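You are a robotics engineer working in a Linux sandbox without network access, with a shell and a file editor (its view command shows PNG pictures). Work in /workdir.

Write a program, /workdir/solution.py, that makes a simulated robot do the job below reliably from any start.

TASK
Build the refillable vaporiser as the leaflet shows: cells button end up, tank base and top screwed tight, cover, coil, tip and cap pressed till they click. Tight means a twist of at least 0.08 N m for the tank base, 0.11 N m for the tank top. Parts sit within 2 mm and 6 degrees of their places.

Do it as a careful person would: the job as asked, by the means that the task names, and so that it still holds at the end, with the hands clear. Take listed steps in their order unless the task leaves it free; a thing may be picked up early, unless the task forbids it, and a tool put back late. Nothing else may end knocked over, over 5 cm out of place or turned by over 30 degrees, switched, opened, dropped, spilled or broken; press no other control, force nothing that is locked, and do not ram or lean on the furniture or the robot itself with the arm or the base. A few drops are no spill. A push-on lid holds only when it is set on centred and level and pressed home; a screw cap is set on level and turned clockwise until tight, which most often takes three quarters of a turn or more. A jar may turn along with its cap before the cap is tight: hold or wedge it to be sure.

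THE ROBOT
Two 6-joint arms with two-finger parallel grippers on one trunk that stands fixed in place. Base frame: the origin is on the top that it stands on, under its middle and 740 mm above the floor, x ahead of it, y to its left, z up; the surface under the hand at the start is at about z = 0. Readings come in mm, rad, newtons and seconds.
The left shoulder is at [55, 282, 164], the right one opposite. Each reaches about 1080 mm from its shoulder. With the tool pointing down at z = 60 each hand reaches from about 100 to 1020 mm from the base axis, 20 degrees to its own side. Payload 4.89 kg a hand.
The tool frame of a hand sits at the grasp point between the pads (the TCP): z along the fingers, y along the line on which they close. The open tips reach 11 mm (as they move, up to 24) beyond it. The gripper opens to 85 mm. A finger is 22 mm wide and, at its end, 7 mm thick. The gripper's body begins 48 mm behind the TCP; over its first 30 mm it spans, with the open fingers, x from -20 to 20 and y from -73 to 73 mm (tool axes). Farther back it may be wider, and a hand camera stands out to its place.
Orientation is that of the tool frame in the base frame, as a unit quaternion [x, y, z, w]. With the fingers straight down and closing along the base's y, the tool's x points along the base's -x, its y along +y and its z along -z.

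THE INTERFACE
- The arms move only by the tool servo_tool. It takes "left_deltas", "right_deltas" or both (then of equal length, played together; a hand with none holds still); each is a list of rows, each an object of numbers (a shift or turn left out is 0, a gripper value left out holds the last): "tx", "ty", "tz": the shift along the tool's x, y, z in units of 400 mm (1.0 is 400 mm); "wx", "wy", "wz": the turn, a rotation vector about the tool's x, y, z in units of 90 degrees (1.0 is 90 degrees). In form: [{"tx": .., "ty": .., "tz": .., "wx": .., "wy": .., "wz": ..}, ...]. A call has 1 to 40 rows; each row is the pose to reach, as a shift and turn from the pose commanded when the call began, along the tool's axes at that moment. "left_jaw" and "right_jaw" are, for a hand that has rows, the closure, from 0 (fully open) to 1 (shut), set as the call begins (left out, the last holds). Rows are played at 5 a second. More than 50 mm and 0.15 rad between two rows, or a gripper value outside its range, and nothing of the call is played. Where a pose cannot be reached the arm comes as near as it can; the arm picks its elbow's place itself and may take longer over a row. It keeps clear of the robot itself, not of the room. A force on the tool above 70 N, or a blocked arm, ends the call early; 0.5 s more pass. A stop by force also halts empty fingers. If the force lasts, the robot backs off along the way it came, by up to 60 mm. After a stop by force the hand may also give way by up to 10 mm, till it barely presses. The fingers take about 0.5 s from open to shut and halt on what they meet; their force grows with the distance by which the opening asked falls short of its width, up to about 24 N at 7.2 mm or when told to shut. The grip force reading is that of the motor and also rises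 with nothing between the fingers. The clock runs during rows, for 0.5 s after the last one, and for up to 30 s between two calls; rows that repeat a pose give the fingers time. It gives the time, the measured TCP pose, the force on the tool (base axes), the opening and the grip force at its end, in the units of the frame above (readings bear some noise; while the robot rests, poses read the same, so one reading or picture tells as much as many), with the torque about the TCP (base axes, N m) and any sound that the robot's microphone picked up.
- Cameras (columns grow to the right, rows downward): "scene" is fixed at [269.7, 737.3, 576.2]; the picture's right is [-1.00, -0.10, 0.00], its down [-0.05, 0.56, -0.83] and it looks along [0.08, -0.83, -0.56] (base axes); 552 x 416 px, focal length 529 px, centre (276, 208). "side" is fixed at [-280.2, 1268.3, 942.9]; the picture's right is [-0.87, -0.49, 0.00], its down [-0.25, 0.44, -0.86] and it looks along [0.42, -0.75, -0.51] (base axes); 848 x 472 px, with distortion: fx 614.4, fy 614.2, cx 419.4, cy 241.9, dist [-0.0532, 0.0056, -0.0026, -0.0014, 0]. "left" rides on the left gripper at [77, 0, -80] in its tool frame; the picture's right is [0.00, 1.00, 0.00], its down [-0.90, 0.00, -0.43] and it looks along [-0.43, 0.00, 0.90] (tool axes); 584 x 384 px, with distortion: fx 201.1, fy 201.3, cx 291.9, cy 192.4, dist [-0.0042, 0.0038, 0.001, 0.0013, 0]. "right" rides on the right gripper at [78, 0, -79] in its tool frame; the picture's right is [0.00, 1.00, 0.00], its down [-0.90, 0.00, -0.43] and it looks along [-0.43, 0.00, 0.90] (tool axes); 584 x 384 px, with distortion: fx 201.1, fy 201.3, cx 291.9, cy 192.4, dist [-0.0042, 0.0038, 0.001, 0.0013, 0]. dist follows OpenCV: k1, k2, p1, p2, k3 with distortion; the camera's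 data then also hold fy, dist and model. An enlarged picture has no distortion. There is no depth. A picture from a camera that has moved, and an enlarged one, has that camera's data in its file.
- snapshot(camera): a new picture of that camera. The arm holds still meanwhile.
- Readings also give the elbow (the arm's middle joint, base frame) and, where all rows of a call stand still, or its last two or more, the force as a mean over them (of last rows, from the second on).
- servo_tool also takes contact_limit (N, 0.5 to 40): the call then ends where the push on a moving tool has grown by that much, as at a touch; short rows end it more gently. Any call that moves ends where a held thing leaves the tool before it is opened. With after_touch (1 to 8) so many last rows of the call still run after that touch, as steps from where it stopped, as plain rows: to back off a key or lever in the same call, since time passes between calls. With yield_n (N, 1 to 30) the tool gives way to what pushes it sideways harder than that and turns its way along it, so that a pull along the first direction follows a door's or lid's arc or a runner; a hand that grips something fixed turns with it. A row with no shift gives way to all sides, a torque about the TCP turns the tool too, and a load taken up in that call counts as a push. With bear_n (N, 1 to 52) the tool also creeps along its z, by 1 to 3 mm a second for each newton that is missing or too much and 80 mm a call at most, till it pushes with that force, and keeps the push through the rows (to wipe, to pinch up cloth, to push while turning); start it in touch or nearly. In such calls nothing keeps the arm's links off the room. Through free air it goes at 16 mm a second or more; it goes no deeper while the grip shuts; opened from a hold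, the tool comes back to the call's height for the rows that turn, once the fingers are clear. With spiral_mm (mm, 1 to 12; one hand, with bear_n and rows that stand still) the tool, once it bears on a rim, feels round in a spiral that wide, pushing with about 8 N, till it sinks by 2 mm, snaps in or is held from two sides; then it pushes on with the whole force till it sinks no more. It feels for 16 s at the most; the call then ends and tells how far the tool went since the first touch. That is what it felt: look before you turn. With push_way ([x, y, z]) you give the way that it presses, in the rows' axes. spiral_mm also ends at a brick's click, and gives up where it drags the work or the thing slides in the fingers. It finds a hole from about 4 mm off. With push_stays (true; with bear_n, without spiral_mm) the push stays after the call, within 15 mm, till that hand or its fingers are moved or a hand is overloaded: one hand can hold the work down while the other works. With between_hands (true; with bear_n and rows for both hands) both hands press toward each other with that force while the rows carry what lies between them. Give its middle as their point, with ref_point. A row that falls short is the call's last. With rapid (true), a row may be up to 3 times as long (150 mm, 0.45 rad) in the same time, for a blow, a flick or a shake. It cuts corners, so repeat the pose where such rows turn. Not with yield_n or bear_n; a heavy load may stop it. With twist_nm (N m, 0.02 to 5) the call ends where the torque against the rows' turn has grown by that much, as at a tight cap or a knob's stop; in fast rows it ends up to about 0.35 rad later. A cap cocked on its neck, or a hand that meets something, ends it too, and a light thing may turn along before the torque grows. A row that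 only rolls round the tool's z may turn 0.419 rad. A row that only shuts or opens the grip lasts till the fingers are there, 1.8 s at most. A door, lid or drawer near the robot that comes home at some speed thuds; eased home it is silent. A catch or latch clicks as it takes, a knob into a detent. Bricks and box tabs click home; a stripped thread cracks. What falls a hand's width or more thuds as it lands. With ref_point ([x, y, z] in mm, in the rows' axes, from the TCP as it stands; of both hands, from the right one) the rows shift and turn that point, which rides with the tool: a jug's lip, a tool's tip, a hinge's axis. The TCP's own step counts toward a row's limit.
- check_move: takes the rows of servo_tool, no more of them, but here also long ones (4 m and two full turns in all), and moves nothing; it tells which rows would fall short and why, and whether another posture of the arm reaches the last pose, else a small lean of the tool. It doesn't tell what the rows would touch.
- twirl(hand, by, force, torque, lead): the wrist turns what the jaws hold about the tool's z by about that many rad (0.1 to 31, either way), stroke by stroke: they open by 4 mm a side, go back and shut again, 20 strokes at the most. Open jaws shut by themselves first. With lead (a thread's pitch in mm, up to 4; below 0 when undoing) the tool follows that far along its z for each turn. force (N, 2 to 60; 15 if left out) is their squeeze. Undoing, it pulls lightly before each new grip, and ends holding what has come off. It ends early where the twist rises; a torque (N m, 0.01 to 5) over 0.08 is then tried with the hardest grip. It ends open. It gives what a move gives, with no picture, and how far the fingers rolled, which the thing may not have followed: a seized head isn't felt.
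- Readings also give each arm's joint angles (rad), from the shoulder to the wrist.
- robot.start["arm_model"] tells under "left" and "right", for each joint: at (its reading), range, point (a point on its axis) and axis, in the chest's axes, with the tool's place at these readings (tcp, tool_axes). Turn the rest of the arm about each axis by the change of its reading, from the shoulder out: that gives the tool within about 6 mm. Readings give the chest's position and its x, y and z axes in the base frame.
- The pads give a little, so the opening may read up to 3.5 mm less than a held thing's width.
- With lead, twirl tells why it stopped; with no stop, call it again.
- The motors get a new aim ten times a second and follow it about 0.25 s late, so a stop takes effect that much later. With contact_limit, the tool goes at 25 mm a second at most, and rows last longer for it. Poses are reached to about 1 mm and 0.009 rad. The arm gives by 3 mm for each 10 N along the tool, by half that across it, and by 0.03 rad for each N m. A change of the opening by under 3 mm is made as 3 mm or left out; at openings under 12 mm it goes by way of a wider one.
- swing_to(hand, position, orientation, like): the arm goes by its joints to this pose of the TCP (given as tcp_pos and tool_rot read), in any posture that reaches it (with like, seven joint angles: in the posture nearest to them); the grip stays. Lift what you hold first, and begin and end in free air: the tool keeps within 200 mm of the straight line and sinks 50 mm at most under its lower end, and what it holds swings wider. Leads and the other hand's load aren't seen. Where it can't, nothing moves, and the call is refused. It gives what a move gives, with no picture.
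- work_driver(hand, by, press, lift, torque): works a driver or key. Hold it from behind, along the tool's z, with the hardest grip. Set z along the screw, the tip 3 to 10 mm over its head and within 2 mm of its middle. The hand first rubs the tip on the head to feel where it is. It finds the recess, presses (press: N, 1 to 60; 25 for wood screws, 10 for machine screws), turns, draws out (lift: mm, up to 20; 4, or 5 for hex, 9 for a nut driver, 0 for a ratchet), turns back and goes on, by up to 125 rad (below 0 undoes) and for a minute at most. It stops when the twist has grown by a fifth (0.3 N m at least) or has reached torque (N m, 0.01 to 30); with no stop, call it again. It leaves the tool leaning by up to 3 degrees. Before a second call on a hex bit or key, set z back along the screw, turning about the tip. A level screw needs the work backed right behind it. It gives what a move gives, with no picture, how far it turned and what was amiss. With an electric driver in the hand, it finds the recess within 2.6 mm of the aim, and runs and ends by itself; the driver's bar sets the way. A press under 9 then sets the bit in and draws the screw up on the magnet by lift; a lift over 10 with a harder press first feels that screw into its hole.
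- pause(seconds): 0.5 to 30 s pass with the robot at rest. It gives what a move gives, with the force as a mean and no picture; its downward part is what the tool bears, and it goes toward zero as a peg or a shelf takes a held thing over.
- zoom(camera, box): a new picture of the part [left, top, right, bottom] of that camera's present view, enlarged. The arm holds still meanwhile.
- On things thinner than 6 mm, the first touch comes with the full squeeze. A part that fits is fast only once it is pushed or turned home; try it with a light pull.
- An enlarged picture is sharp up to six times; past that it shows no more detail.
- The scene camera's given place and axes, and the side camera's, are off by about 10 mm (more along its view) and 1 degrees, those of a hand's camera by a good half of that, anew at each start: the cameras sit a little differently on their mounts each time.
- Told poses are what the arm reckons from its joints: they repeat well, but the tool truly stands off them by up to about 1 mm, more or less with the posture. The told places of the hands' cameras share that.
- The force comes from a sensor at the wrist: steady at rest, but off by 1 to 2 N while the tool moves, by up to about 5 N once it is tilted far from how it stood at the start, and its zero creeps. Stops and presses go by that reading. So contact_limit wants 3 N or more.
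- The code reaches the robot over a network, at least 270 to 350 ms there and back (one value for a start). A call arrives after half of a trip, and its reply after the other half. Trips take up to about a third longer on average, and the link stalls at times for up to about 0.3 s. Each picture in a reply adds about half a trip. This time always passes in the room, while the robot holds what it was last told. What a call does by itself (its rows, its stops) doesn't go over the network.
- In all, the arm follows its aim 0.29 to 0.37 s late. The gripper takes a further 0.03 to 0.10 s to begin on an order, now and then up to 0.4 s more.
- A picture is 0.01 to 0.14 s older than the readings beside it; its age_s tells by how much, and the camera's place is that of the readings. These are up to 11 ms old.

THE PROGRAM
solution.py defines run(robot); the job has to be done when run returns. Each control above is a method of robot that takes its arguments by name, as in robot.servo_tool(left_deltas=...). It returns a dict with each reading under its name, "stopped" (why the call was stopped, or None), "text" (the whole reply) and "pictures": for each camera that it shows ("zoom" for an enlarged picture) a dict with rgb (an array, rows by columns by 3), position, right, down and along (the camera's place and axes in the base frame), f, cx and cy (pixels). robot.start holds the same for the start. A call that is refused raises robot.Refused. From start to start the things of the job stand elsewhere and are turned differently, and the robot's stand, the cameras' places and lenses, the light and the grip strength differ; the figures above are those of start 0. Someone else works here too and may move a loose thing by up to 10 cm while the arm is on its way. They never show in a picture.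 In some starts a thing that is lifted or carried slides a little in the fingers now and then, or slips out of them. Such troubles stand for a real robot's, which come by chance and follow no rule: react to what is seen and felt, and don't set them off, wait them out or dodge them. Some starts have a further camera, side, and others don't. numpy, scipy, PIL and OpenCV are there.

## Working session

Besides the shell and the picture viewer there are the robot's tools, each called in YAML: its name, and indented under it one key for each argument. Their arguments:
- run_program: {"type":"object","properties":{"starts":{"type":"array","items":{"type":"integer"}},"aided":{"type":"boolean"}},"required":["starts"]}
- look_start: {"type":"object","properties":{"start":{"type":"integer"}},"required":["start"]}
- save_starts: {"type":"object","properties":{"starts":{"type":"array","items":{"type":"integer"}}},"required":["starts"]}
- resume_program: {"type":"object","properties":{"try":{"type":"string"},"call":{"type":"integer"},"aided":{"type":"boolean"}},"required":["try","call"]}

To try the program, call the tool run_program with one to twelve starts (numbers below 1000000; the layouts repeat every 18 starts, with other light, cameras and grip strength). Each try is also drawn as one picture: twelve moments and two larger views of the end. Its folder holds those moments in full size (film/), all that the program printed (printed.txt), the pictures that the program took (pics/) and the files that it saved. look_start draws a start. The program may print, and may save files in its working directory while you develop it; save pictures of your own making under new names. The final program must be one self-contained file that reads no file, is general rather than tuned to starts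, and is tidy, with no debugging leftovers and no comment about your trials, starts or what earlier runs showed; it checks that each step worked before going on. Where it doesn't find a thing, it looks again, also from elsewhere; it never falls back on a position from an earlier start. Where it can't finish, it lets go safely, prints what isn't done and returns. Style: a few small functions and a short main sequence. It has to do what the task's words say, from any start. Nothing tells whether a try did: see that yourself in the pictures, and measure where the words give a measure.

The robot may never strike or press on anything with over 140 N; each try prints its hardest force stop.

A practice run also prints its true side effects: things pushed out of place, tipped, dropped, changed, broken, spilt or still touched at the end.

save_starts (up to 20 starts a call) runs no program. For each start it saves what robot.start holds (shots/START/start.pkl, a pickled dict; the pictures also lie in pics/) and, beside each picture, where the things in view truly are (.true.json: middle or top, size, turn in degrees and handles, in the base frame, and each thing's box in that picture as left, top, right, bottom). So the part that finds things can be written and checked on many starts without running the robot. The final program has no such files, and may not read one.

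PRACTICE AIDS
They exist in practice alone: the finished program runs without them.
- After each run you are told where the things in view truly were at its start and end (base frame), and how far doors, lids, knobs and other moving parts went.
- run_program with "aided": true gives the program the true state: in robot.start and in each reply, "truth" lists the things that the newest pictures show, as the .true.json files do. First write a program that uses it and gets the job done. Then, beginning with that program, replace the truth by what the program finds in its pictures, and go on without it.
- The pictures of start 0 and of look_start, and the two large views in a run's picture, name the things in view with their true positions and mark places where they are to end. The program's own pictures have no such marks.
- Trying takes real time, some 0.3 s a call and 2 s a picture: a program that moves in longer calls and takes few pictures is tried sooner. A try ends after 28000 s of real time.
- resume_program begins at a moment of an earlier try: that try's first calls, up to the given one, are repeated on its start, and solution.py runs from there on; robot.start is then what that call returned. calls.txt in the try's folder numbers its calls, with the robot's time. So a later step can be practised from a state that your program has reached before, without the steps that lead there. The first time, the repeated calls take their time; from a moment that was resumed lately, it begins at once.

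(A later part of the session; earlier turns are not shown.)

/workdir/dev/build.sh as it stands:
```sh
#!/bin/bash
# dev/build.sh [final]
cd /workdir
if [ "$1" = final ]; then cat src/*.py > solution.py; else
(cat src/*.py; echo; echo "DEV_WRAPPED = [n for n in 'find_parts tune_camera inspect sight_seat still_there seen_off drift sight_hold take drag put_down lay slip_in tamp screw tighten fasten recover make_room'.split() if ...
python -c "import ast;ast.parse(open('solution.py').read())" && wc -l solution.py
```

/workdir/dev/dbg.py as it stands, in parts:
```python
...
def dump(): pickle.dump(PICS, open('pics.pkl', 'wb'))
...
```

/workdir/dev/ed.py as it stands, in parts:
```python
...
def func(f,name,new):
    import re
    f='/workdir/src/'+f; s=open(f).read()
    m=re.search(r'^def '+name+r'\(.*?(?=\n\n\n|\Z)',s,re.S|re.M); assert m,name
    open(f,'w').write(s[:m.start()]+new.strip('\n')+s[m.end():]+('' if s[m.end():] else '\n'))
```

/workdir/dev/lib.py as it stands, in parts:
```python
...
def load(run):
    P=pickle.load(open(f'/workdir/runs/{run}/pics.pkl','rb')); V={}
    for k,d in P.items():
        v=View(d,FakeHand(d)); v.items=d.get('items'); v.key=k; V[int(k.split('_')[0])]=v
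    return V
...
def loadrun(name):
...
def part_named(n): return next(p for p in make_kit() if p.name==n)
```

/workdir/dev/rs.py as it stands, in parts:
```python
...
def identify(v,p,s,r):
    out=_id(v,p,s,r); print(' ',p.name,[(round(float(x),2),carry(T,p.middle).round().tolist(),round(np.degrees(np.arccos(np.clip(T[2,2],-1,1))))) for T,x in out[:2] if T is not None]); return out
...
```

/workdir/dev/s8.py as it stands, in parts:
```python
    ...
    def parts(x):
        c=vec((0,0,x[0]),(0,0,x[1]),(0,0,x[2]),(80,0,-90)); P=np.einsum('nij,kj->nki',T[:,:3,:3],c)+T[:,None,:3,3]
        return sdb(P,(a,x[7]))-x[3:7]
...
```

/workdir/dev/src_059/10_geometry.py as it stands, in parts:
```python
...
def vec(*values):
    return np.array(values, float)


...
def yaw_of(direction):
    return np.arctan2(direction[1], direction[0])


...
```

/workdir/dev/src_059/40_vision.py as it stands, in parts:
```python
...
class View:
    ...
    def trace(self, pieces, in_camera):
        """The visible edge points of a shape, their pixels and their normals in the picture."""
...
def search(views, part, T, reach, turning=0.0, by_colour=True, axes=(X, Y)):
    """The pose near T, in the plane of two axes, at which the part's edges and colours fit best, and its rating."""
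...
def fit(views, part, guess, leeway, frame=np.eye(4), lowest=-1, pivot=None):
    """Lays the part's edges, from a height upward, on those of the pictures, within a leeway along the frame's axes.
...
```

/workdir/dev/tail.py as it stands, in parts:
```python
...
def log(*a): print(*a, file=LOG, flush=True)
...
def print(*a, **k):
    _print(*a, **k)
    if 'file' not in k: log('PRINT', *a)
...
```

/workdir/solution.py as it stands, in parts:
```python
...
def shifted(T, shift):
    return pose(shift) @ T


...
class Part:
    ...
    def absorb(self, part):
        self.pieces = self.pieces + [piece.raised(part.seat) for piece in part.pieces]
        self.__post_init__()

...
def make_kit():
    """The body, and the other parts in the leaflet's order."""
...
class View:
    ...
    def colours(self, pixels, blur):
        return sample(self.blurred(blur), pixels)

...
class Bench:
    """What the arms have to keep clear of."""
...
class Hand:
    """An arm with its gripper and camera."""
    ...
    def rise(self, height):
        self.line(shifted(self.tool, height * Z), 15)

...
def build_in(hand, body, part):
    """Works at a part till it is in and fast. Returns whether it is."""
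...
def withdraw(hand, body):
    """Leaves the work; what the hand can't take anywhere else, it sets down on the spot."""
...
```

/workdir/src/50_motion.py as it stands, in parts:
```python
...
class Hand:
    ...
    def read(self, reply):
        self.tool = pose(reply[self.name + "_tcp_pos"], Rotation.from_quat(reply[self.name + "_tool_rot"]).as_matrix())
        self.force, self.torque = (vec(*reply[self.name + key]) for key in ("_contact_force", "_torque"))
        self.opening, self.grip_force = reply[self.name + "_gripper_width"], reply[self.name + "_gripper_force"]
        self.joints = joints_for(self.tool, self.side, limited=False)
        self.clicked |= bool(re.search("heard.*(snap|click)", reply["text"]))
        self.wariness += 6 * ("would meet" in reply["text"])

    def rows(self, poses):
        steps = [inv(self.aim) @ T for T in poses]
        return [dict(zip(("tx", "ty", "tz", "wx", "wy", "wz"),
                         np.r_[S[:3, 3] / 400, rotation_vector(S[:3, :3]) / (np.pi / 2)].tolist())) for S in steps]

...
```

```bash
cd /workdir && cat > dev/ms.py <<'E'
# offline: candidates of measure, with counts
exec(open('/workdir/dev/lib.py').read())
import re as _re
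out=[]
for d in sorted(sum((glob.glob(f'/workdir/runs/{a}*') for a in sys.argv[2:]),[])):
    name=d.split('/')[-1]
    lines=[l for l in open(d+'/log.txt') if l.startswith('  measure k')]
    M=[m for m in pickle.load(open(d+'/meta.pkl','rb')) if m.get('identify')=='measure']
    if len(lines)!=len(M): print('skip',name,len(lines),len(M)); continue
    b=None
    for l,m in zip(lines,M):
        c=[(int(a),float(x)) for a,x in _re.findall(r' (\d+):(\d\.\d\d)',l)]
        tt=_re.search(r'tilt (\d+)',l)
        if not c or not tt or m['part']=='body': continue
        best=max(c,key=lambda p:p[1]); rival=max([x for a,x in c if abs(a-best[0])>8],default=0)
        if best[1]-rival>.25 and int(tt.group(1))==0: continue
        if b is None: b,L,V,fits=loadrun(name)
        part=part_named(m['part']); part.upset=True; views=[V[n] for n in m['views']]; rows=[]
        for T,rating in identify(views,part,m['spots'],13)[:8]:
            if T is not None and rating>.05:
                free_turn=.1*(not part.round or T[2,2]**2<.99)
                F,borne=fit(views,part,T,vec(3,3,1.5,0,0,free_turn))
                n=sum(len(v.trace(part.pieces,inv(v.camera)@F)[0]) for v in views)
                rows.append((round(np.degrees(np.arccos(np.clip(T[2,2],-1,1)))),round(np.degrees(yaw_of(F[:3,2]))),rating,borne,n))
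        out.append((name,m['views'],m['part'],int(tt.group(1)),rows))
        print(name,m['views'],m['part'],'true',tt.group(1),' '.join(f'{a}/{y}:r{r:.2f},b{x:.2f},n{n}' for a,y,r,x,n in sorted(rows,key=lambda r:-r[3])[:3]),flush=True)
pickle.dump(out,open(sys.argv[1],'wb'))
E
(OMP_NUM_THREADS=1 python dev/ms.py /tmp/ms1.pkl 060 > /tmp/ms1.txt 2>&1 &  OMP_NUM_THREADS=1 python dev/ms.py /tmp/ms2.pkl 059 058 051 > /tmp/ms2.txt 2>&1; wait); cat /tmp/ms1.txt /tmp/ms2.txt | cut -c1-170 | sed 's/_start/_/'
```

```text
060_126 [71, 73] first cell true 0 0/0:r0.26,b0.89,n545 180/0:r0.17,b0.77,n402
060_126 [99, 101] second cell true 0 0/0:r0.26,b0.90,n545 180/0:r0.15,b0.76,n400
060_126 [127, 129] cover true 0 0/0:r0.45,b0.68,n482 0/0:r0.31,b0.67,n482 0/0:r0.29,b0.67,n482
060_126 [283, 285] air ring true 1 0/0:r0.52,b0.82,n834 35/-123:r0.25,b0.52,n841 35/-57:r0.22,b0.49,n848
060_126 [499, 501] air ring true 180 0/0:r0.33,b0.81,n835 35/-26:r0.08,b0.34,n848 35/122:r0.08,b0.30,n836
060_126 [543, 545] coil true 90 90/-155:r0.17,b0.80,n362 90/-155:r0.25,b0.79,n362 90/-150:r0.10,b0.40,n358
060_126 [601, 603] coil true 90 90/-149:r0.13,b0.73,n362 90/-150:r0.12,b0.72,n362 90/-149:r0.22,b0.72,n362
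060_126 [772, 774] tank top true 62 63/-142:r0.12,b0.60,n664 63/-142:r0.16,b0.60,n664 63/-156:r0.07,b0.36,n661
060_126 [792, 794] tank top true 62 63/-118:r0.12,b0.58,n650 63/-118:r0.18,b0.58,n650 63/-8:r0.13,b0.36,n647
060_126 [888, 890] drip tip true 90 90/-50:r0.30,b0.92,n300 90/-50:r0.39,b0.92,n300 90/131:r0.17,b0.43,n308
060_127 [71, 73] first cell true 0 0/0:r0.25,b0.82,n543 180/0:r0.15,b0.63,n400 90/0:r0.06,b0.19,n572
060_127 [110, 112] second cell true 0 0/0:r0.25,b0.82,n543 180/0:r0.14,b0.70,n400
060_127 [167, 169] second cell true 0 0/0:r0.23,b0.68,n546 180/0:r0.15,b0.60,n403
060_127 [200, 202] cover true 0 0/0:r0.22,b0.68,n482 0/0:r0.21,b0.67,n482 0/0:r0.46,b0.65,n482
060_127 [286, 288] tank base true 21 21/64:r0.21,b0.59,n1069 0/0:r0.21,b0.29,n1040 21/153:r0.14,b0.29,n1083
060_127 [460, 462] coil true 90 90/99:r0.20,b0.79,n330 90/99:r0.17,b0.78,n330 90/90:r0.07,b0.31,n330
060_127 [519, 521] coil true 90 90/68:r0.17,b0.70,n361 90/68:r0.14,b0.69,n361 90/55:r0.08,b0.32,n361
060_127 [721, 723] drip tip true 90 90/171:r0.26,b0.85,n255 90/171:r0.32,b0.84,n255 90/172:r0.10,b0.44,n254
060_127 [741, 743] drip tip true 90 90/158:r0.24,b0.82,n301 90/158:r0.32,b0.81,n301 90/-112:r0.14,b0.33,n257
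060_127 [761, 763] drip tip true 0 0/0:r0.44,b0.60,n310 180/0:r0.24,b0.53,n311 90/27:r0.10,b0.22,n300
060_127 [810, 812] drip tip true 90 90/-122:r0.16,b0.71,n299 90/-122:r0.18,b0.69,n299 90/-122:r0.31,b0.69,n299
060_127 [918, 920] dust cap true 180 180/0:r0.42,b0.70,n330 0/0:r0.54,b0.67,n278 90/54:r0.14,b0.29,n280
060_127 [974, 976] dust cap true 180 180/0:r0.42,b0.72,n331 0/0:r0.57,b0.67,n277 90/126:r0.14,b0.29,n280
060_129 [71, 73] first cell true 0 0/0:r0.25,b0.69,n545 180/0:r0.15,b0.58,n400
060_129 [126, 128] first cell true 0 0/0:r0.24,b0.73,n545 180/0:r0.15,b0.57,n400
060_129 [154, 156] second cell true 0 0/0:r0.24,b0.74,n546 180/0:r0.15,b0.61,n403 90/-135:r0.05,b0.22,n572
060_130 [99, 101] second cell true 0 0/0:r0.25,b0.90,n546 180/0:r0.17,b0.79,n403
060_130 [132, 134] cover true 0 0/0:r0.19,b0.62,n526 0/0:r0.19,b0.61,n526 0/0:r0.45,b0.60,n526
060_130 [152, 154] cover true 0 0/0:r0.28,b0.67,n482 0/0:r0.43,b0.64,n482 0/0:r0.44,b0.64,n482
060_130 [221, 223] cover true 180 180/-76:r0.15,b0.58,n490 180/104:r0.15,b0.58,n490 180/-76:r0.35,b0.57,n490
060_131 [71, 73] first cell true 0 0/0:r0.25,b0.72,n546 180/0:r0.14,b0.62,n403
060_131 [104, 106] second cell true 0 0/0:r0.25,b0.84,n543 180/0:r0.15,b0.74,n400 90/0:r0.06,b0.20,n576
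060_131 [132, 134] cover true 0 0/0:r0.24,b0.58,n482 0/0:r0.39,b0.54,n482 0/0:r0.38,b0.54,n482
060_131 [218, 220] tank base true 102 103/-126:r0.13,b0.45,n619 103/-126:r0.10,b0.45,n618 103/-120:r0.06,b0.35,n619
060_131 [269, 271] tank base true 102 103/-127:r0.09,b0.46,n615 103/-127:r0.12,b0.44,n615 103/-121:r0.06,b0.34,n617
060_131 [320, 322] tank base true 102 103/-124:r0.15,b0.42,n822 103/-125:r0.12,b0.41,n821 90/-127:r0.07,b0.29,n808
060_131 [371, 373] tank base true 102 103/-126:r0.16,b0.58,n716 103/-126:r0.12,b0.57,n716 90/-125:r0.09,b0.32,n756
060_131 [422, 424] tank base true 102 103/-126:r0.14,b0.48,n616 103/-126:r0.10,b0.47,n616 103/-121:r0.07,b0.33,n617
060_134 [71, 73] first cell true 0 0/0:r0.18,b0.80,n543 180/0:r0.18,b0.61,n400 90/-121:r0.05,b0.22,n652
060_134 [99, 101] second cell true 0 0/0:r0.24,b0.80,n544 180/0:r0.15,b0.67,n400
060_134 [127, 129] cover true 0 0/0:r0.25,b0.64,n482 0/0:r0.46,b0.64,n482 0/0:r0.46,b0.63,n482
060_134 [259, 261] coil true 90 90/24:r0.16,b0.71,n341 90/24:r0.21,b0.70,n341 90/29:r0.09,b0.40,n341
060_134 [317, 319] coil true 90 90/29:r0.13,b0.67,n346 90/29:r0.23,b0.67,n346 90/29:r0.13,b0.66,n346
060_134 [338, 340] coil true 90 90/-67:r0.15,b0.73,n362 90/-67:r0.20,b0.72,n362 90/-60:r0.09,b0.44,n358
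060_134 [481, 483] tube true 1 0/0:r0.21,b0.59,n664
060_134 [595, 597] drip tip true 90 90/171:r0.27,b0.80,n254 90/171:r0.35,b0.79,n254 90/-9:r0.18,b0.44,n254
060_134 [615, 617] drip tip true 90 90/-156:r0.29,b0.66,n301 90/-156:r0.22,b0.62,n301 90/11:r0.11,b0.31,n306
060_137 [71, 73] first cell true 0 0/0:r0.23,b0.66,n543 180/0:r0.14,b0.51,n400
060_137 [99, 101] second cell true 0 0/0:r0.23,b0.68,n545 180/0:r0.14,b0.47,n400 90/-135:r0.05,b0.19,n576
060_137 [202, 204] tank base true 180 180/0:r0.19,b0.34,n366 21/-86:r0.10,b0.20,n1080 90/177:r0.05,b0.18,n864
060_137 [259, 261] tank base true 180 180/0:r0.20,b0.31,n365 90/-179:r0.06,b0.20,n866 21/-61:r0.09,b0.19,n1067
060_137 [279, 281] tank base true 102 103/-137:r0.12,b0.41,n824 103/-136:r0.11,b0.38,n822 21/-177:r0.08,b0.29,n1080
060_137 [299, 301] tank base true 21 21/-130:r0.21,b0.43,n1099 0/0:r0.21,b0.36,n1041 180/0:r0.07,b0.31,n368
060_139 [68, 70] first cell true 0 0/0:r0.26,b0.89,n545 180/0:r0.15,b0.77,n400
060_139 [96, 98] second cell true 0 0/0:r0.24,b0.89,n546 180/0:r0.14,b0.80,n403 90/-154:r0.06,b0.23,n574
060_139 [153, 155] second cell true 0 0/0:r0.25,b0.87,n546 180/0:r0.14,b0.74,n403 90/-164:r0.06,b0.25,n572
060_139 [389, 391] coil true 90 90/142:r0.18,b0.78,n330 90/142:r0.23,b0.76,n330 90/150:r0.09,b0.35,n330
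060_139 [409, 411] coil true 90 90/-157:r0.15,b0.79,n361 90/-157:r0.19,b0.79,n361 90/-150:r0.08,b0.34,n358
060_139 [690, 692] drip tip true 90 90/-139:r0.29,b0.86,n306 90/-139:r0.34,b0.85,n306 90/-152:r0.10,b0.35,n304
060_139 [710, 712] drip tip true 90 90/-135:r0.32,b0.86,n303 90/-135:r0.31,b0.86,n303 90/31:r0.14,b0.31,n309
051_100 [92, 94] first cell true 0 0/0:r0.26,b0.89,n543 180/0:r0.17,b0.77,n400
051_100 [120, 122] second cell true 0 0/0:r0.26,b0.91,n543 180/0:r0.18,b0.76,n400
051_100 [293, 295] coil true 90 90/139:r0.18,b0.84,n329 90/139:r0.21,b0.84,n329 90/148:r0.06,b0.27,n329
051_100 [313, 315] coil true 90 90/-157:r0.14,b0.74,n361 90/-157:r0.18,b0.73,n361 90/-149:r0.08,b0.34,n358
051_100 [527, 529] drip tip true 90 90/154:r0.25,b0.91,n254 90/154:r0.40,b0.90,n254 90/154:r0.13,b0.90,n254
051_100 [547, 549] drip tip true 90 90/158:r0.38,b0.88,n302 90/158:r0.26,b0.87,n302 90/67:r0.13,b0.33,n258
051_101 [71, 73] first cell true 0 0/0:r0.26,b0.87,n543 180/0:r0.15,b0.73,n400
051_101 [99, 101] second cell true 0 0/0:r0.26,b0.89,n546 180/0:r0.16,b0.75,n403
051_101 [127, 129] cover true 0 0/0:r0.45,b0.71,n482 0/0:r0.46,b0.65,n482 180/-138:r0.21,b0.48,n490
051_101 [156, 158] tank base true 180 180/0:r0.19,b0.35,n365 21/88:r0.09,b0.20,n1081 21/-88:r0.10,b0.19,n1081
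051_101 [176, 178] tank base true 102 103/-135:r0.16,b0.62,n825 103/-135:r0.17,b0.62,n825 90/-136:r0.08,b0.32,n805
051_101 [196, 198] tank base true 21 21/-165:r0.21,b0.46,n1113 0/0:r0.21,b0.35,n1040 21/-55:r0.14,b0.30,n1064
051_101 [294, 296] coil true 90 90/-45:r0.22,b0.73,n329 90/-45:r0.23,b0.73,n329 90/-60:r0.07,b0.31,n363
051_101 [314, 316] coil true 90 90/-23:r0.15,b0.82,n361 90/-23:r0.20,b0.82,n361 90/-32:r0.09,b0.41,n358
051_101 [498, 500] drip tip true 90 90/163:r0.33,b0.87,n301 90/163:r0.30,b0.87,n301 90/73:r0.10,b0.32,n299
051_101 [567, 569] drip tip true 90 90/15:r0.27,b0.88,n299 90/15:r0.26,b0.87,n299 90/-165:r0.12,b0.36,n305
051_103 [68, 70] first cell true 0 0/0:r0.26,b0.91,n546 180/0:r0.17,b0.81,n403 90/-136:r0.05,b0.23,n572
051_103 [96, 98] second cell true 0 0/0:r0.26,b0.88,n547 180/0:r0.16,b0.76,n403 90/-150:r0.06,b0.27,n572
051_103 [271, 273] coil true 90 90/142:r0.22,b0.80,n329 90/142:r0.16,b0.80,n329 90/146:r0.07,b0.37,n330
051_103 [291, 293] coil true 90 90/68:r0.17,b0.75,n361 90/68:r0.21,b0.75,n361 90/59:r0.08,b0.36,n358
051_103 [502, 504] drip tip true 90 90/-139:r0.37,b0.81,n305 90/-139:r0.31,b0.81,n305 90/-150:r0.11,b0.37,n308
051_103 [522, 524] drip tip true 90 90/-135:r0.31,b0.89,n303 90/-135:r0.31,b0.88,n303 90/44:r0.13,b0.34,n309
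051_105 [71, 73] first cell true 0 0/0:r0.26,b0.89,n543 180/0:r0.15,b0.76,n400 90/-120:r0.05,b0.19,n572
051_105 [99, 101] second cell true 0 0/0:r0.25,b0.89,n546 180/0:r0.15,b0.73,n403 90/-135:r0.07,b0.19,n574
051_105 [249, 251] coil true 90 90/-142:r0.25,b0.77,n329 90/-142:r0.19,b0.77,n329 90/-150:r0.09,b0.37,n363
051_105 [269, 271] coil true 90 90/-158:r0.21,b0.76,n362 90/-158:r0.15,b0.75,n362 90/-149:r0.09,b0.33,n358
051_105 [495, 497] drip tip true 90 90/-96:r0.40,b0.87,n306 90/-96:r0.13,b0.87,n306 90/-96:r0.27,b0.87,n306
051_105 [515, 517] drip tip true 90 90/-180:r0.40,b0.82,n302 90/-180:r0.19,b0.82,n302 90/-180:r0.19,b0.81,n302
051_107 [71, 73] first cell true 0 0/0:r0.25,b0.83,n545 180/0:r0.15,b0.71,n401
051_107 [99, 101] second cell true 0 0/0:r0.25,b0.85,n546 180/0:r0.15,b0.72,n403 90/-36:r0.06,b0.23,n574
051_107 [127, 129] cover true 0 0/0:r0.28,b0.71,n526 0/0:r0.28,b0.71,n526 0/0:r0.45,b0.69,n526
051_107 [277, 279] coil true 90 90/-87:r0.23,b0.71,n357 90/-87:r0.16,b0.71,n357 90/-89:r0.10,b0.52,n361
051_107 [390, 392] seal ring true 172 0/0:r0.37,b0.54,n767 0/0:r0.12,b0.35,n767 35/27:r0.13,b0.32,n764
051_107 [599, 601] drip tip true 90 90/-38:r0.28,b0.83,n308 90/-38:r0.37,b0.83,n308 90/-32:r0.12,b0.39,n308
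051_107 [647, 649] dust cap true 0 0/0:r0.54,b0.59,n278 180/0:r0.25,b0.43,n331 90/-146:r0.13,b0.27,n280
051_107 [715, 717] dust cap true 0 180/0:r0.47,b0.71,n329 0/0:r0.46,b0.66,n278 90/29:r0.16,b0.29,n251
051_107 [737, 739] dust cap true 90 90/-135:r0.35,b0.92,n250 90/-135:r0.36,b0.92,n250 90/45:r0.26,b0.65,n280
051_107 [757, 759] dust cap true 0 0/0:r0.40,b0.61,n277 180/0:r0.25,b0.36,n331 90/-91:r0.12,b0.26,n280
051_90 [70, 72] first cell true 0 0/0:r0.26,b0.83,n545 180/0:r0.16,b0.70,n400
051_90 [98, 100] second cell true 0 0/0:r0.27,b0.88,n543 180/0:r0.16,b0.78,n400
051_90 [219, 221] air ring true 1 0/0:r0.43,b0.67,n835 35/-92:r0.23,b0.46,n845 35/-35:r0.20,b0.43,n847
051_90 [247, 249] coil true 90 90/-155:r0.14,b0.77,n345 90/-155:r0.21,b0.77,n345 90/-152:r0.08,b0.48,n345
051_91 [72, 74] first cell true 0 0/0:r0.25,b0.79,n543 180/0:r0.15,b0.68,n400 90/0:r0.07,b0.18,n572
051_91 [100, 102] second cell true 0 0/0:r0.24,b0.81,n543 180/0:r0.14,b0.65,n400
051_91 [271, 273] coil true 90 90/99:r0.20,b0.73,n330 90/99:r0.17,b0.73,n330 90/92:r0.07,b0.28,n330
051_91 [291, 293] coil true 90 90/45:r0.20,b0.79,n346 90/45:r0.19,b0.79,n346 0/0:r0.12,b0.26,n306
051_91 [484, 486] drip tip true 90 90/171:r0.29,b0.81,n256 90/171:r0.34,b0.80,n256 90/-10:r0.15,b0.40,n284
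051_91 [504, 506] drip tip true 90 90/158:r0.26,b0.82,n303 90/158:r0.37,b0.82,n303 90/-22:r0.12,b0.35,n307
051_93 [71, 73] first cell true 0 0/0:r0.25,b0.85,n545 180/0:r0.16,b0.75,n400
051_93 [99, 101] second cell true 0 0/0:r0.25,b0.83,n546 180/0:r0.16,b0.70,n403 90/-165:r0.05,b0.19,n572
051_93 [253, 255] coil true 90 90/-77:r0.21,b0.77,n329 90/-77:r0.20,b0.77,n329 0/0:r0.06,b0.29,n301
051_93 [273, 275] coil true 90 90/-113:r0.18,b0.75,n361 90/-113:r0.13,b0.74,n361 90/-120:r0.08,b0.45,n358
051_93 [483, 485] drip tip true 90 90/-130:r0.37,b0.66,n254 90/-130:r0.28,b0.65,n254 90/50:r0.19,b0.38,n254
051_93 [503, 505] drip tip true 90 90/-134:r0.31,b0.79,n302 90/-134:r0.29,b0.79,n302 90/-45:r0.11,b0.32,n257
058_108 [70, 72] first cell true 0 0/0:r0.27,b0.89,n543 180/0:r0.16,b0.76,n400
058_108 [98, 100] second cell true 0 0/0:r0.26,b0.85,n545 180/0:r0.16,b0.70,n400
058_108 [230, 232] air ring true 1 0/0:r0.47,b0.85,n834 35/-119:r0.24,b0.48,n839 35/-59:r0.21,b0.44,n847
058_108 [258, 260] coil true 90 90/-155:r0.24,b0.81,n345 90/-155:r0.15,b0.81,n345 90/-151:r0.09,b0.43,n345
058_108 [452, 454] drip tip true 90 90/-50:r0.38,b0.88,n299 90/-50:r0.30,b0.88,n299 90/-61:r0.10,b0.36,n299
058_110 [71, 73] first cell true 0 0/0:r0.25,b0.77,n543 180/0:r0.14,b0.67,n400
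058_110 [99, 101] second cell true 0 0/0:r0.26,b0.81,n545 180/0:r0.16,b0.69,n402
058_110 [127, 129] cover true 0 0/0:r0.42,b0.71,n482 0/0:r0.22,b0.71,n482 0/0:r0.23,b0.71,n482
058_110 [176, 178] cover true 0 0/0:r0.26,b0.68,n494 0/0:r0.28,b0.68,n494 0/0:r0.51,b0.68,n494
058_110 [324, 326] coil true 90 90/-150:r0.20,b0.79,n361 90/-148:r0.11,b0.53,n362 90/-154:r0.11,b0.48,n358
058_110 [567, 569] drip tip true 90 90/58:r0.15,b0.88,n303 90/58:r0.25,b0.87,n303 90/58:r0.42,b0.87,n303
058_114 [93, 95] first cell true 0 0/0:r0.26,b0.91,n545 180/0:r0.16,b0.81,n401
058_114 [121, 123] second cell true 0 0/0:r0.28,b0.92,n544 180/0:r0.17,b0.82,n400
058_114 [356, 358] coil true 90 90/-170:r0.21,b0.66,n330 90/-170:r0.18,b0.66,n330 90/179:r0.08,b0.35,n363
058_114 [376, 378] coil true 90 90/-135:r0.16,b0.69,n361 90/-135:r0.16,b0.69,n361 0/0:r0.07,b0.34,n306
058_114 [615, 617] drip tip true 90 90/0:r0.19,b0.84,n299 90/0:r0.20,b0.83,n299 90/0:r0.41,b0.83,n299
058_114 [671, 673] drip tip true 180 180/0:r0.44,b0.80,n312 0/0:r0.26,b0.30,n311 90/-139:r0.10,b0.21,n305
058_114 [691, 693] drip tip true 90 90/136:r0.27,b0.82,n299 90/136:r0.27,b0.82,n299 90/-44:r0.16,b0.52,n309
058_115 [69, 71] first cell true 0 0/0:r0.26,b0.84,n545 180/0:r0.15,b0.67,n400
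058_115 [97, 99] second cell true 0 0/0:r0.26,b0.81,n545 180/0:r0.15,b0.69,n400
058_115 [252, 254] coil true 90 90/-33:r0.22,b0.77,n362 90/-33:r0.15,b0.77,n362 90/-31:r0.11,b0.60,n362
058_115 [274, 276] coil true 90 90/174:r0.20,b0.82,n361 90/174:r0.14,b0.82,n361 90/179:r0.10,b0.47,n358
058_115 [465, 467] drip tip true 90 90/61:r0.38,b0.75,n254 90/61:r0.21,b0.75,n254 90/61:r0.16,b0.75,n254
058_115 [521, 523] drip tip true 180 180/0:r0.43,b0.81,n312 0/0:r0.26,b0.29,n312 90/-154:r0.11,b0.27,n303
058_115 [541, 543] drip tip true 90 90/-135:r0.30,b0.89,n299 90/-135:r0.31,b0.89,n299 90/34:r0.14,b0.33,n309
058_117 [93, 95] first cell true 0 0/0:r0.24,b0.85,n544 180/0:r0.15,b0.73,n400 90/-120:r0.05,b0.21,n572
058_117 [121, 123] second cell true 90 90/89:r0.38,b0.83,n575 90/89:r0.17,b0.83,n575 90/89:r0.14,b0.67,n575
058_117 [141, 143] second cell true 90 90/68:r0.25,b0.76,n650 90/68:r0.35,b0.76,n650 90/-112:r0.14,b0.70,n574
058_117 [161, 163] second cell true 0 0/0:r0.24,b0.87,n546 180/0:r0.15,b0.67,n403
058_117 [189, 191] cover true 0 0/0:r0.16,b0.71,n526 0/0:r0.49,b0.71,n526 0/0:r0.49,b0.71,n526
058_117 [343, 345] coil true 90 90/-29:r0.12,b0.77,n361 90/-29:r0.23,b0.77,n361 90/-29:r0.13,b0.77,n361
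058_117 [560, 562] drip tip true 90 90/149:r0.24,b0.88,n254 90/149:r0.43,b0.87,n254 90/149:r0.18,b0.87,n254
058_117 [580, 582] drip tip true 90 90/157:r0.25,b0.82,n299 90/157:r0.36,b0.81,n299 90/67:r0.13,b0.30,n257
058_124 [92, 94] first cell true 0 0/0:r0.26,b0.71,n546 180/0:r0.15,b0.59,n403 90/-105:r0.05,b0.19,n572
058_124 [120, 122] second cell true 0 0/0:r0.27,b0.92,n544 180/0:r0.16,b0.81,n400 90/-15:r0.06,b0.18,n576
058_124 [148, 150] cover true 0 0/0:r0.45,b0.62,n526 0/0:r0.44,b0.62,n526 0/0:r0.24,b0.61,n526
058_124 [168, 170] cover true 0 0/0:r0.49,b0.69,n482 0/0:r0.18,b0.69,n482 0/0:r0.16,b0.69,n482
058_124 [298, 300] coil true 90 90/-164:r0.20,b0.82,n342 90/-164:r0.19,b0.81,n342 90/176:r0.05,b0.26,n343
058_124 [347, 349] coil true 90 90/-136:r0.22,b0.84,n358 90/-136:r0.22,b0.84,n358 90/-120:r0.06,b0.32,n362
058_124 [369, 371] coil true 90 90/-135:r0.19,b0.74,n362 90/-135:r0.20,b0.74,n362 90/-151:r0.06,b0.30,n361
058_124 [419, 421] seal ring true 1 0/0:r0.41,b0.41,n767 35/90:r0.22,b0.40,n775 35/31:r0.21,b0.40,n775
058_124 [616, 618] drip tip true 90 90/-171:r0.26,b0.62,n301 90/-171:r0.35,b0.60,n301 90/98:r0.11,b0.32,n258
058_95 [71, 73] first cell true 0 0/0:r0.26,b0.88,n546 180/0:r0.15,b0.72,n403
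058_95 [99, 101] second cell true 0 0/0:r0.26,b0.91,n543 180/0:r0.16,b0.80,n400 90/0:r0.06,b0.20,n572
058_95 [127, 129] cover true 0 0/0:r0.27,b0.69,n482 0/0:r0.36,b0.66,n482 0/0:r0.24,b0.66,n482
058_95 [307, 309] coil true 90 90/26:r0.19,b0.64,n362 90/27:r0.12,b0.64,n362 90/30:r0.09,b0.55,n361
058_95 [608, 610] drip tip true 90 90/29:r0.18,b0.90,n255 90/29:r0.41,b0.89,n255 90/29:r0.23,b0.88,n255
058_95 [663, 665] drip tip true 90 90/29:r0.17,b0.86,n308 90/29:r0.39,b0.85,n308 90/29:r0.20,b0.85,n308
058_95 [683, 685] drip tip true 90 90/46:r0.29,b0.85,n302 90/46:r0.28,b0.85,n302 90/-137:r0.12,b0.31,n308
058_98 [71, 73] first cell true 0 0/0:r0.26,b0.89,n546 180/0:r0.11,b0.68,n403
058_98 [262, 264] coil true 90 90/24:r0.24,b0.79,n345 90/24:r0.17,b0.79,n345 90/27:r0.10,b0.49,n345
058_98 [282, 284] coil true 90 90/67:r0.18,b0.75,n362 90/67:r0.23,b0.75,n362 90/58:r0.09,b0.40,n358
058_98 [526, 528] drip tip true 90 90/171:r0.29,b0.85,n254 90/171:r0.22,b0.85,n254 90/-10:r0.11,b0.46,n254
058_98 [546, 548] drip tip true 90 90/-135:r0.22,b0.84,n299 90/-135:r0.23,b0.84,n299 90/60:r0.09,b0.29,n306
059_112 [71, 73] first cell true 0 0/0:r0.26,b0.94,n546 180/0:r0.17,b0.84,n403
059_112 [99, 101] second cell true 0 0/0:r0.24,b0.85,n545 180/0:r0.16,b0.72,n400
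059_112 [132, 134] cover true 0 0/0:r0.46,b0.65,n526 0/0:r0.46,b0.65,n526 0/0:r0.15,b0.63,n526
059_112 [278, 280] coil true 90 90/-16:r0.21,b0.81,n344 90/-16:r0.20,b0.80,n344 0/0:r0.12,b0.28,n302
059_112 [298, 300] coil true 90 90/67:r0.21,b0.67,n362 90/67:r0.17,b0.67,n362 90/59:r0.09,b0.44,n358
059_112 [509, 511] drip tip true 90 90/80:r0.32,b0.82,n256 90/80:r0.25,b0.81,n256 90/-99:r0.17,b0.40,n256
059_112 [529, 531] drip tip true 90 90/68:r0.27,b0.88,n299 90/68:r0.37,b0.87,n299 90/-113:r0.17,b0.41,n305
059_113 [71, 73] first cell true 0 0/0:r0.24,b0.83,n546 180/0:r0.14,b0.59,n402
059_113 [99, 101] second cell true 0 0/0:r0.25,b0.82,n543 180/0:r0.16,b0.71,n400 90/-1:r0.06,b0.22,n572
059_113 [127, 129] cover true 0 0/0:r0.39,b0.67,n482 0/0:r0.43,b0.67,n482 0/0:r0.29,b0.67,n482
059_113 [362, 364] coil true 90 90/27:r0.14,b0.61,n386 90/27:r0.18,b0.60,n386 90/32:r0.11,b0.45,n387
059_113 [446, 448] seal ring true 1 0/0:r0.32,b0.54,n767 35/144:r0.17,b0.42,n770 35/96:r0.16,b0.41,n777
059_113 [501, 503] seal ring true 2 0/0:r0.34,b0.53,n769 35/57:r0.18,b0.38,n776 35/179:r0.12,b0.38,n772
059_113 [664, 666] drip tip true 90 90/29:r0.19,b0.64,n254 90/29:r0.20,b0.63,n254 90/29:r0.36,b0.63,n254
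059_113 [684, 686] drip tip true 90 90/-135:r0.31,b0.77,n302 90/-135:r0.32,b0.76,n302 90/43:r0.14,b0.30,n306
059_116 [71, 73] first cell true 0 0/0:r0.21,b0.87,n543 180/0:r0.20,b0.76,n400 90/-124:r0.05,b0.21,n653
059_116 [99, 101] second cell true 0 0/0:r0.25,b0.89,n546 180/0:r0.15,b0.65,n403 90/150:r0.06,b0.19,n576
059_116 [127, 129] cover true 0 0/0:r0.52,b0.70,n482 0/0:r0.50,b0.70,n482 0/0:r0.27,b0.66,n482
059_116 [337, 339] coil true 90 90/25:r0.15,b0.55,n346 90/25:r0.20,b0.55,n346 90/26:r0.09,b0.44,n345
059_116 [357, 359] coil true 90 90/67:r0.23,b0.78,n362 90/67:r0.18,b0.77,n362 90/59:r0.09,b0.40,n358
059_116 [580, 582] drip tip true 90 90/171:r0.28,b0.85,n254 90/171:r0.37,b0.84,n254 90/-9:r0.15,b0.44,n255
059_116 [600, 602] drip tip true 90 90/-158:r0.36,b0.85,n301 90/-158:r0.27,b0.85,n301 90/112:r0.14,b0.32,n257
059_118 [92, 94] first cell true 0 0/0:r0.25,b0.88,n543 180/0:r0.10,b0.65,n400 90/2:r0.05,b0.22,n572
059_118 [120, 122] second cell true 0 0/0:r0.27,b0.88,n543 180/0:r0.12,b0.66,n400
059_118 [336, 338] coil true 90 90/139:r0.22,b0.76,n330 90/139:r0.20,b0.76,n330 90/153:r0.06,b0.27,n345
059_118 [356, 358] coil true 90 90/157:r0.17,b0.72,n361 90/157:r0.23,b0.72,n361 90/148:r0.09,b0.36,n358
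059_120 [68, 70] first cell true 0 0/0:r0.26,b0.87,n545 180/0:r0.16,b0.74,n401
059_120 [96, 98] second cell true 0 0/0:r0.27,b0.92,n543 180/0:r0.16,b0.79,n400
059_120 [124, 126] cover true 0 0/0:r0.30,b0.72,n526 0/0:r0.46,b0.72,n526 0/0:r0.45,b0.72,n526
059_120 [256, 258] coil true 90 90/35:r0.17,b0.82,n362 90/35:r0.25,b0.82,n362 90/33:r0.09,b0.56,n362
059_120 [277, 279] coil true 90 90/-112:r0.17,b0.80,n361 90/-112:r0.23,b0.78,n361 90/-120:r0.08,b0.41,n358
059_120 [470, 472] drip tip true 90 90/95:r0.25,b0.85,n299 90/95:r0.12,b0.85,n299 90/95:r0.40,b0.85,n299
059_122 [93, 95] first cell true 0 0/0:r0.23,b0.71,n543 180/0:r0.14,b0.59,n400 90/-119:r0.05,b0.26,n572
059_122 [121, 123] second cell true 0 0/0:r0.22,b0.78,n543 180/0:r0.14,b0.57,n400
059_122 [149, 151] cover true 0 0/0:r0.23,b0.56,n526 0/0:r0.24,b0.55,n526 0/0:r0.37,b0.53,n526
059_122 [303, 305] air ring true 171 0/0:r0.38,b0.50,n835 35/-56:r0.12,b0.32,n840 35/-5:r0.11,b0.30,n838
059_122 [355, 357] air ring true 171 0/0:r0.43,b0.47,n836 35/-85:r0.12,b0.34,n849 35/60:r0.10,b0.31,n832
059_122 [407, 409] air ring true 171 0/0:r0.38,b0.46,n835 35/-158:r0.12,b0.33,n849 35/120:r0.12,b0.31,n848
059_122 [459, 461] air ring true 171 0/0:r0.39,b0.45,n834 35/-146:r0.12,b0.35,n847 35/-91:r0.12,b0.33,n838
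059_122 [499, 501] coil true 90 90/-88:r0.18,b0.74,n361 90/-88:r0.12,b0.73,n362 90/-92:r0.11,b0.49,n357
059_128 [71, 73] first cell true 0 0/0:r0.25,b0.85,n543 180/0:r0.14,b0.73,n400 90/-60:r0.05,b0.23,n576
059_128 [99, 101] second cell true 0 0/0:r0.25,b0.80,n545 180/0:r0.15,b0.69,n400
059_128 [127, 129] cover true 0 0/0:r0.24,b0.61,n482 0/0:r0.41,b0.58,n482 0/0:r0.24,b0.58,n482
059_128 [257, 259] coil true 90 90/-150:r0.13,b0.80,n361 90/-150:r0.24,b0.79,n361 90/-150:r0.13,b0.79,n361
059_128 [518, 520] drip tip true 90 90/58:r0.16,b0.87,n300 90/58:r0.42,b0.86,n300 90/58:r0.25,b0.86,n300
059_133 [69, 71] first cell true 0 0/0:r0.26,b0.88,n545 180/0:r0.16,b0.78,n400
059_133 [97, 99] second cell true 0 0/0:r0.26,b0.85,n546 180/0:r0.16,b0.75,n403
059_133 [125, 127] cover true 0 0/0:r0.23,b0.69,n482 0/0:r0.51,b0.65,n482 0/0:r0.50,b0.65,n482
059_133 [255, 257] coil true 90 90/-33:r0.13,b0.70,n358 90/-33:r0.20,b0.69,n358 90/-31:r0.11,b0.48,n358
059_133 [277, 279] coil true 90 90/-164:r0.16,b0.76,n362 90/-164:r0.17,b0.76,n362 90/-150:r0.06,b0.37,n361
059_133 [470, 472] drip tip true 90 90/61:r0.35,b0.85,n300 90/61:r0.17,b0.84,n300 90/61:r0.18,b0.84,n300
059_133 [490, 492] drip tip true 90 90/113:r0.34,b0.60,n301 90/113:r0.26,b0.59,n301 90/22:r0.13,b0.33,n257
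```

```bash
cd /workdir && cat > /tmp/ev.py <<'E'
import pickle,numpy as np
D=pickle.load(open('/tmp/ms1.pkl','rb'))+pickle.load(open('/tmp/ms2.pkl','rb'))
for p,q,s in ((2,1,0),(8,.5,0),(8,1,0),(6,.5,1),(6,.3,0),(10,.5,0),(8,.25,0)):
    out=[]
    for name,v,part,tt,rows in D:
        if name=='051_start107' and v[0]==715: tt=180
        if 'ring' in part and tt>90: tt=180-tt
        sc=lambda r: r[3]**p*r[2]**q*r[4]**s
        good=[r for r in rows if abs(r[0]-tt)<11]
        if not good: print('none',name,v,part,tt); continue
        g=max(good,key=lambda r:r[3]**2*r[2])
        same=lambda r: abs(r[0]-g[0])<8 and (r[0] in (0,180) or abs((r[1]-g[1]+180)%360-180)<30)
        bad=[sc(r) for r in rows if not same(r)]
        if bad: out.append((round(max(sc(r) for r in rows if same(r))/max(bad),2),name[:3]+name[9:],v[0],part))
    print((p,q,s),sorted(out)[:6])
E
python /tmp/ev.py
```

```text
(2, 1, 0) [(np.float64(0.82), '060127', 974, 'dust cap'), (np.float64(0.87), '060127', 918, 'dust cap'), (np.float64(1.2), '051107', 715, 'dust cap'), (np.float64(1.41), '059116', 71, 'first cell'), (np.float64(1.41), '060137', 299, 'tank base'), (np.float64(1.63), '060130', 221, 'cover')]
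(8, 0.5, 0) [(np.float64(1.3), '060127', 918, 'dust cap'), (np.float64(1.4), '060127', 974, 'dust cap'), (np.float64(1.7), '058124', 419, 'seal ring'), (np.float64(1.82), '051107', 715, 'dust cap'), (np.float64(2.9), '059112', 71, 'first cell'), (np.float64(2.97), '058117', 141, 'second cell')]
(8, 1, 0) [(np.float64(1.15), '060127', 918, 'dust cap'), (np.float64(1.2), '060127', 974, 'dust cap'), (np.float64(1.85), '051107', 715, 'dust cap'), (np.float64(2.32), '058124', 419, 'seal ring'), (np.float64(3.19), '059116', 71, 'first cell'), (np.float64(3.65), '059112', 71, 'first cell')]
(6, 0.5, 1) [(np.float64(1.4), '060127', 918, 'dust cap'), (np.float64(1.48), '060127', 974, 'dust cap'), (np.float64(1.59), '058124', 419, 'seal ring'), (np.float64(1.86), '051107', 715, 'dust cap'), (np.float64(2.5), '059122', 149, 'cover'), (np.float64(2.58), '059128', 127, 'cover')]
(6, 0.3, 0) [(np.float64(1.24), '060127', 918, 'dust cap'), (np.float64(1.32), '060127', 974, 'dust cap'), (np.float64(1.42), '058124', 419, 'seal ring'), (np.float64(1.56), '051107', 715, 'dust cap'), (np.float64(2.11), '058117', 141, 'second cell'), (np.float64(2.15), '059112', 71, 'first cell')]
(10, 0.5, 0) [(np.float64(1.43), '060127', 918, 'dust cap'), (np.float64(1.59), '060127', 974, 'dust cap'), (np.float64(1.79), '058124', 419, 'seal ring'), (np.float64(2.1), '051107', 715, 'dust cap'), (np.float64(3.47), '058117', 141, 'second cell'), (np.float64(3.58), '059112', 71, 'first cell')]
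(8, 0.25, 0) [(np.float64(1.38), '060127', 918, 'dust cap'), (np.float64(1.45), '058124', 419, 'seal ring'), (np.float64(1.52), '060127', 974, 'dust cap'), (np.float64(1.8), '051107', 715, 'dust cap'), (np.float64(2.36), '058117', 141, 'second cell'), (np.float64(2.59), '059112', 71, 'first cell')]
```

```bash
cd /workdir && python - <<'E'
import sys; sys.path.insert(0,'dev')
from ed import *
func('70_looking.py','measure','''
def measure(views, part, point):
    """The pose of a part that close views show near a point, or None. Its edges count far more than its colours."""
    found = [(0, None)]
    for T, rating in identify(views, part, [point], 13)[:8]:
        if rating > .05:
            free_turn = .1 * (not part.round or T[2, 2] ** 2 < .99)
            fitted, borne = fit(views, part, T, vec(3, 3, 1.5, 0, 0, free_turn))
            if borne ** 2 * rating > .015:
                found.append((borne ** 20 * rating, shifted(fitted, (T - fitted)[2, 3] * Z)))
    return max(found, key=lambda pair: pair[0])[1]
''')
E
cat > dev/mkresume.py <<'E'
# python dev/mkresume.py RUN BUILT COUNT >> solution.py : goes on from a moment of an earlier try
exec(open('/workdir/dev/lib.py').read())
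b,L,V,fits=loadrun(sys.argv[1]); n,c=int(sys.argv[2]),int(sys.argv[3])
print(f'''
MOST_STEPS = 16
def _run(robot):
    body, *parts = make_kit(); bench = Bench([body, *parts[{n}:]]); bench.tint = np.array({b.tint.tolist()}); bench.surveys = 1
    bench.board_edge[:] = 450
    robot.start["pictures"] = {{n: dict(rgb=np.zeros((384,584,3)), f=201.1, cx=292, cy=192) for n in ("left", "right")}}
    hand, other = Hand(robot, "left", bench), Hand(robot, "right", bench); hand.other, other.other = other, hand
    hand.mount = np.array({L.mount.tolist()}); hand.tuned = True
    for p in parts[:{n}]: body.absorb(p)
    STATE['in'] = ['x']; hand.rise(max(230 - hand.tool[2, 3], 1))
    for part in parts[{n}:{n + c}]:
        if not build_in(hand, body, part): break
    withdraw(hand, body); print([p.name for p in bench.parts])
''')
E
grep -n "PRINT" runs/060_start131/log.txt | head -12; sed -n 205,232p runs/060_start131/calls.txt | cut -c1-120; python -c "
import json;print(json.load(open('/workdir/runs/060_start131/pics/'+sorted(__import__('os').listdir('/workdir/runs/060_start131/pics'))[0])) if 0 else '')"; ls runs/060_start131/pics | head -8
```

```text
222:PRINT DROP tank base [274.5 -61.4 243. ]
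223:PRINT Setback: TEST dropped the tank base
268:PRINT Setback: the fingers met something on their way to the tank base
315:PRINT Setback: the fingers met something on their way to the tank base
362:PRINT Setback: the fingers met something on their way to the tank base
407:PRINT Setback: the fingers met something on their way to the tank base
452:PRINT Setback: the fingers met something on their way to the tank base
455:PRINT Not done: tank base, air ring, coil, seal ring, tube, tank top, drip tip, dust cap
205 367.9 s zoom
206 370.5 s servo_tool
207 370.8 s zoom
208 371.4 s zoom
209 371.9 s zoom
210 372.4 s zoom
211 406.1 s servo_tool
212 406.4 s zoom
213 408.9 s servo_tool
214 409.2 s zoom
215 418.7 s servo_tool
216 419.1 s zoom
217 424.1 s servo_tool
218 424.4 s zoom
219 426.9 s servo_tool
220 427.2 s zoom
221 431.7 s check_move
222 440.7 s servo_tool
223 441.1 s zoom
224 444.2 s servo_tool
225 444.6 s zoom
226 446.5 s servo_tool
227 452.0 s servo_tool
228 452.3 s zoom
229 452.8 s zoom
230 453.4 s zoom
231 453.9 s zoom
232 457.2 s servo_tool

000_left.json
000_left.png
000_right.json
000_right.png
000_scene.json
000_scene.png
000_side.json
000_side.png
```

```bash
cd /workdir && dev/build.sh && python dev/mkresume.py 060_start131 3 2 >> solution.py && tail -14 solution.py | cut -c1-150
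```

```text
1907 solution.py

MOST_STEPS = 16
def _run(robot):
    body, *parts = make_kit(); bench = Bench([body, *parts[3:]]); bench.tint = np.array([-0.5103588104248047, 0.0468638651072979]); bench.surveys = 1
    bench.board_edge[:] = 450
    robot.start["pictures"] = {n: dict(rgb=np.zeros((384,584,3)), f=201.1, cx=292, cy=192) for n in ("left", "right")}
    hand, other = Hand(robot, "left", bench), Hand(robot, "right", bench); hand.other, other.other = other, hand
    hand.mount = np.array([[0.005333874700526817, -0.9019654807246387, -0.431775197715027, 77.58883405931438], [0.9999253071701562, 6.246286649522716e
    for p in parts[:3]: body.absorb(p)
    STATE['in'] = ['x']; hand.rise(max(230 - hand.tool[2, 3], 1))
    for part in parts[3:5]:
        if not build_in(hand, body, part): break
    withdraw(hand, body); print([p.name for p in bench.parts])
```

resume_program:
  try: "060_start131"
  call: 226
  aided: true

```text
start 131: the program ran to its end; ended at 1070 s after 301 calls; force stops 0; side effects: none; picture: runs/061_start131/film.png
truly, at the start (base frame, mm): vaporiser body middle [162.0, 196.0, 38.0], turned 148.0 degrees; battery cell middle [353.0, 190.0, 33.0], turned -129.0 degrees; battery cell middle [180.0, 22.0, 33.0], turned -130.0 degrees; air ring middle [234.0, -179.0, 17.0], turned -90.0 degrees; seal ring middle [234.0, -231.0, 16.0], turned -90.0 degrees; tank tube middle [256.0, -43.0, 13.0], turned 100.0 degrees; cell cover middle [320.0, -1.0, 8.0], turned -95.0 degrees; tank base middle [260.0, -310.0, 15.0], turned 129.0 degrees; heating coil middle [140.0, -28.0, 6.0], turned 118.0 degrees; tank top middle [74.0, -55.0, 12.0], turned -170.0 degrees; drip tip middle [310.0, -88.0, 8.0], turned -151.0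 degrees; dust cap middle [134.0, -241.0, 7.0], turned -64.0 degrees; leaflet middle [530.0, -51.0, 133.0], turned -89.0 degrees; dosing plunger middle [284.0, 306.0, 63.0], turned -90.0 degrees; dosing plunger middle [284.0, 350.0, 63.0], turned -90.0 degrees; dosing plunger middle [284.0, 394.0, 63.0], turned -90.0 degrees
truly, at the end (base frame, mm): vaporiser body middle [162.0, 196.0, 38.0], turned 149.0 degrees; battery cell middle [166.0, 194.0, 39.0], turned -161.0 degrees; battery cell middle [186.0, 181.0, 39.0], turned -87.0 degrees; air ring middle [232.0, -172.0, 15.0], turned -98.0 degrees; seal ring middle [234.0, -231.0, 16.0], turned -90.0 degrees; tank tube middle [256.0, -40.0, 13.0], turned 100.0 degrees; cell cover middle [176.0, 187.0, 68.0], turned -32.0 degrees; tank base middle [271.0, -71.0, 14.0], turned 7.0 degrees; heating coil middle [140.0, -28.0, 6.0], turned 118.0 degrees; tank top middle [74.0, -55.0, 12.0], turned -170.0 degrees; drip tip middle [313.0, -92.0, 7.0], turned -62.0 degrees; dust cap middle [134.0, -241.0, 7.0], turned -64.0 degrees; leaflet middle [530.0, -51.0, 133.0], turned -89.0 degrees; dosing plunger middle [284.0, 306.0, 63.0], turned -90.0 degrees
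Setback: the fingers met something on their way to the tank base
Setback: the fingers met something on their way to the tank base
Setback: the fingers met something on their way to the tank base
Setback: the fingers met something on their way to the tank base
['body', 'tank base', 'air ring', 'coil', 'seal ring', 'tube', 'tank top', 'drip tip', 'dust cap']
```

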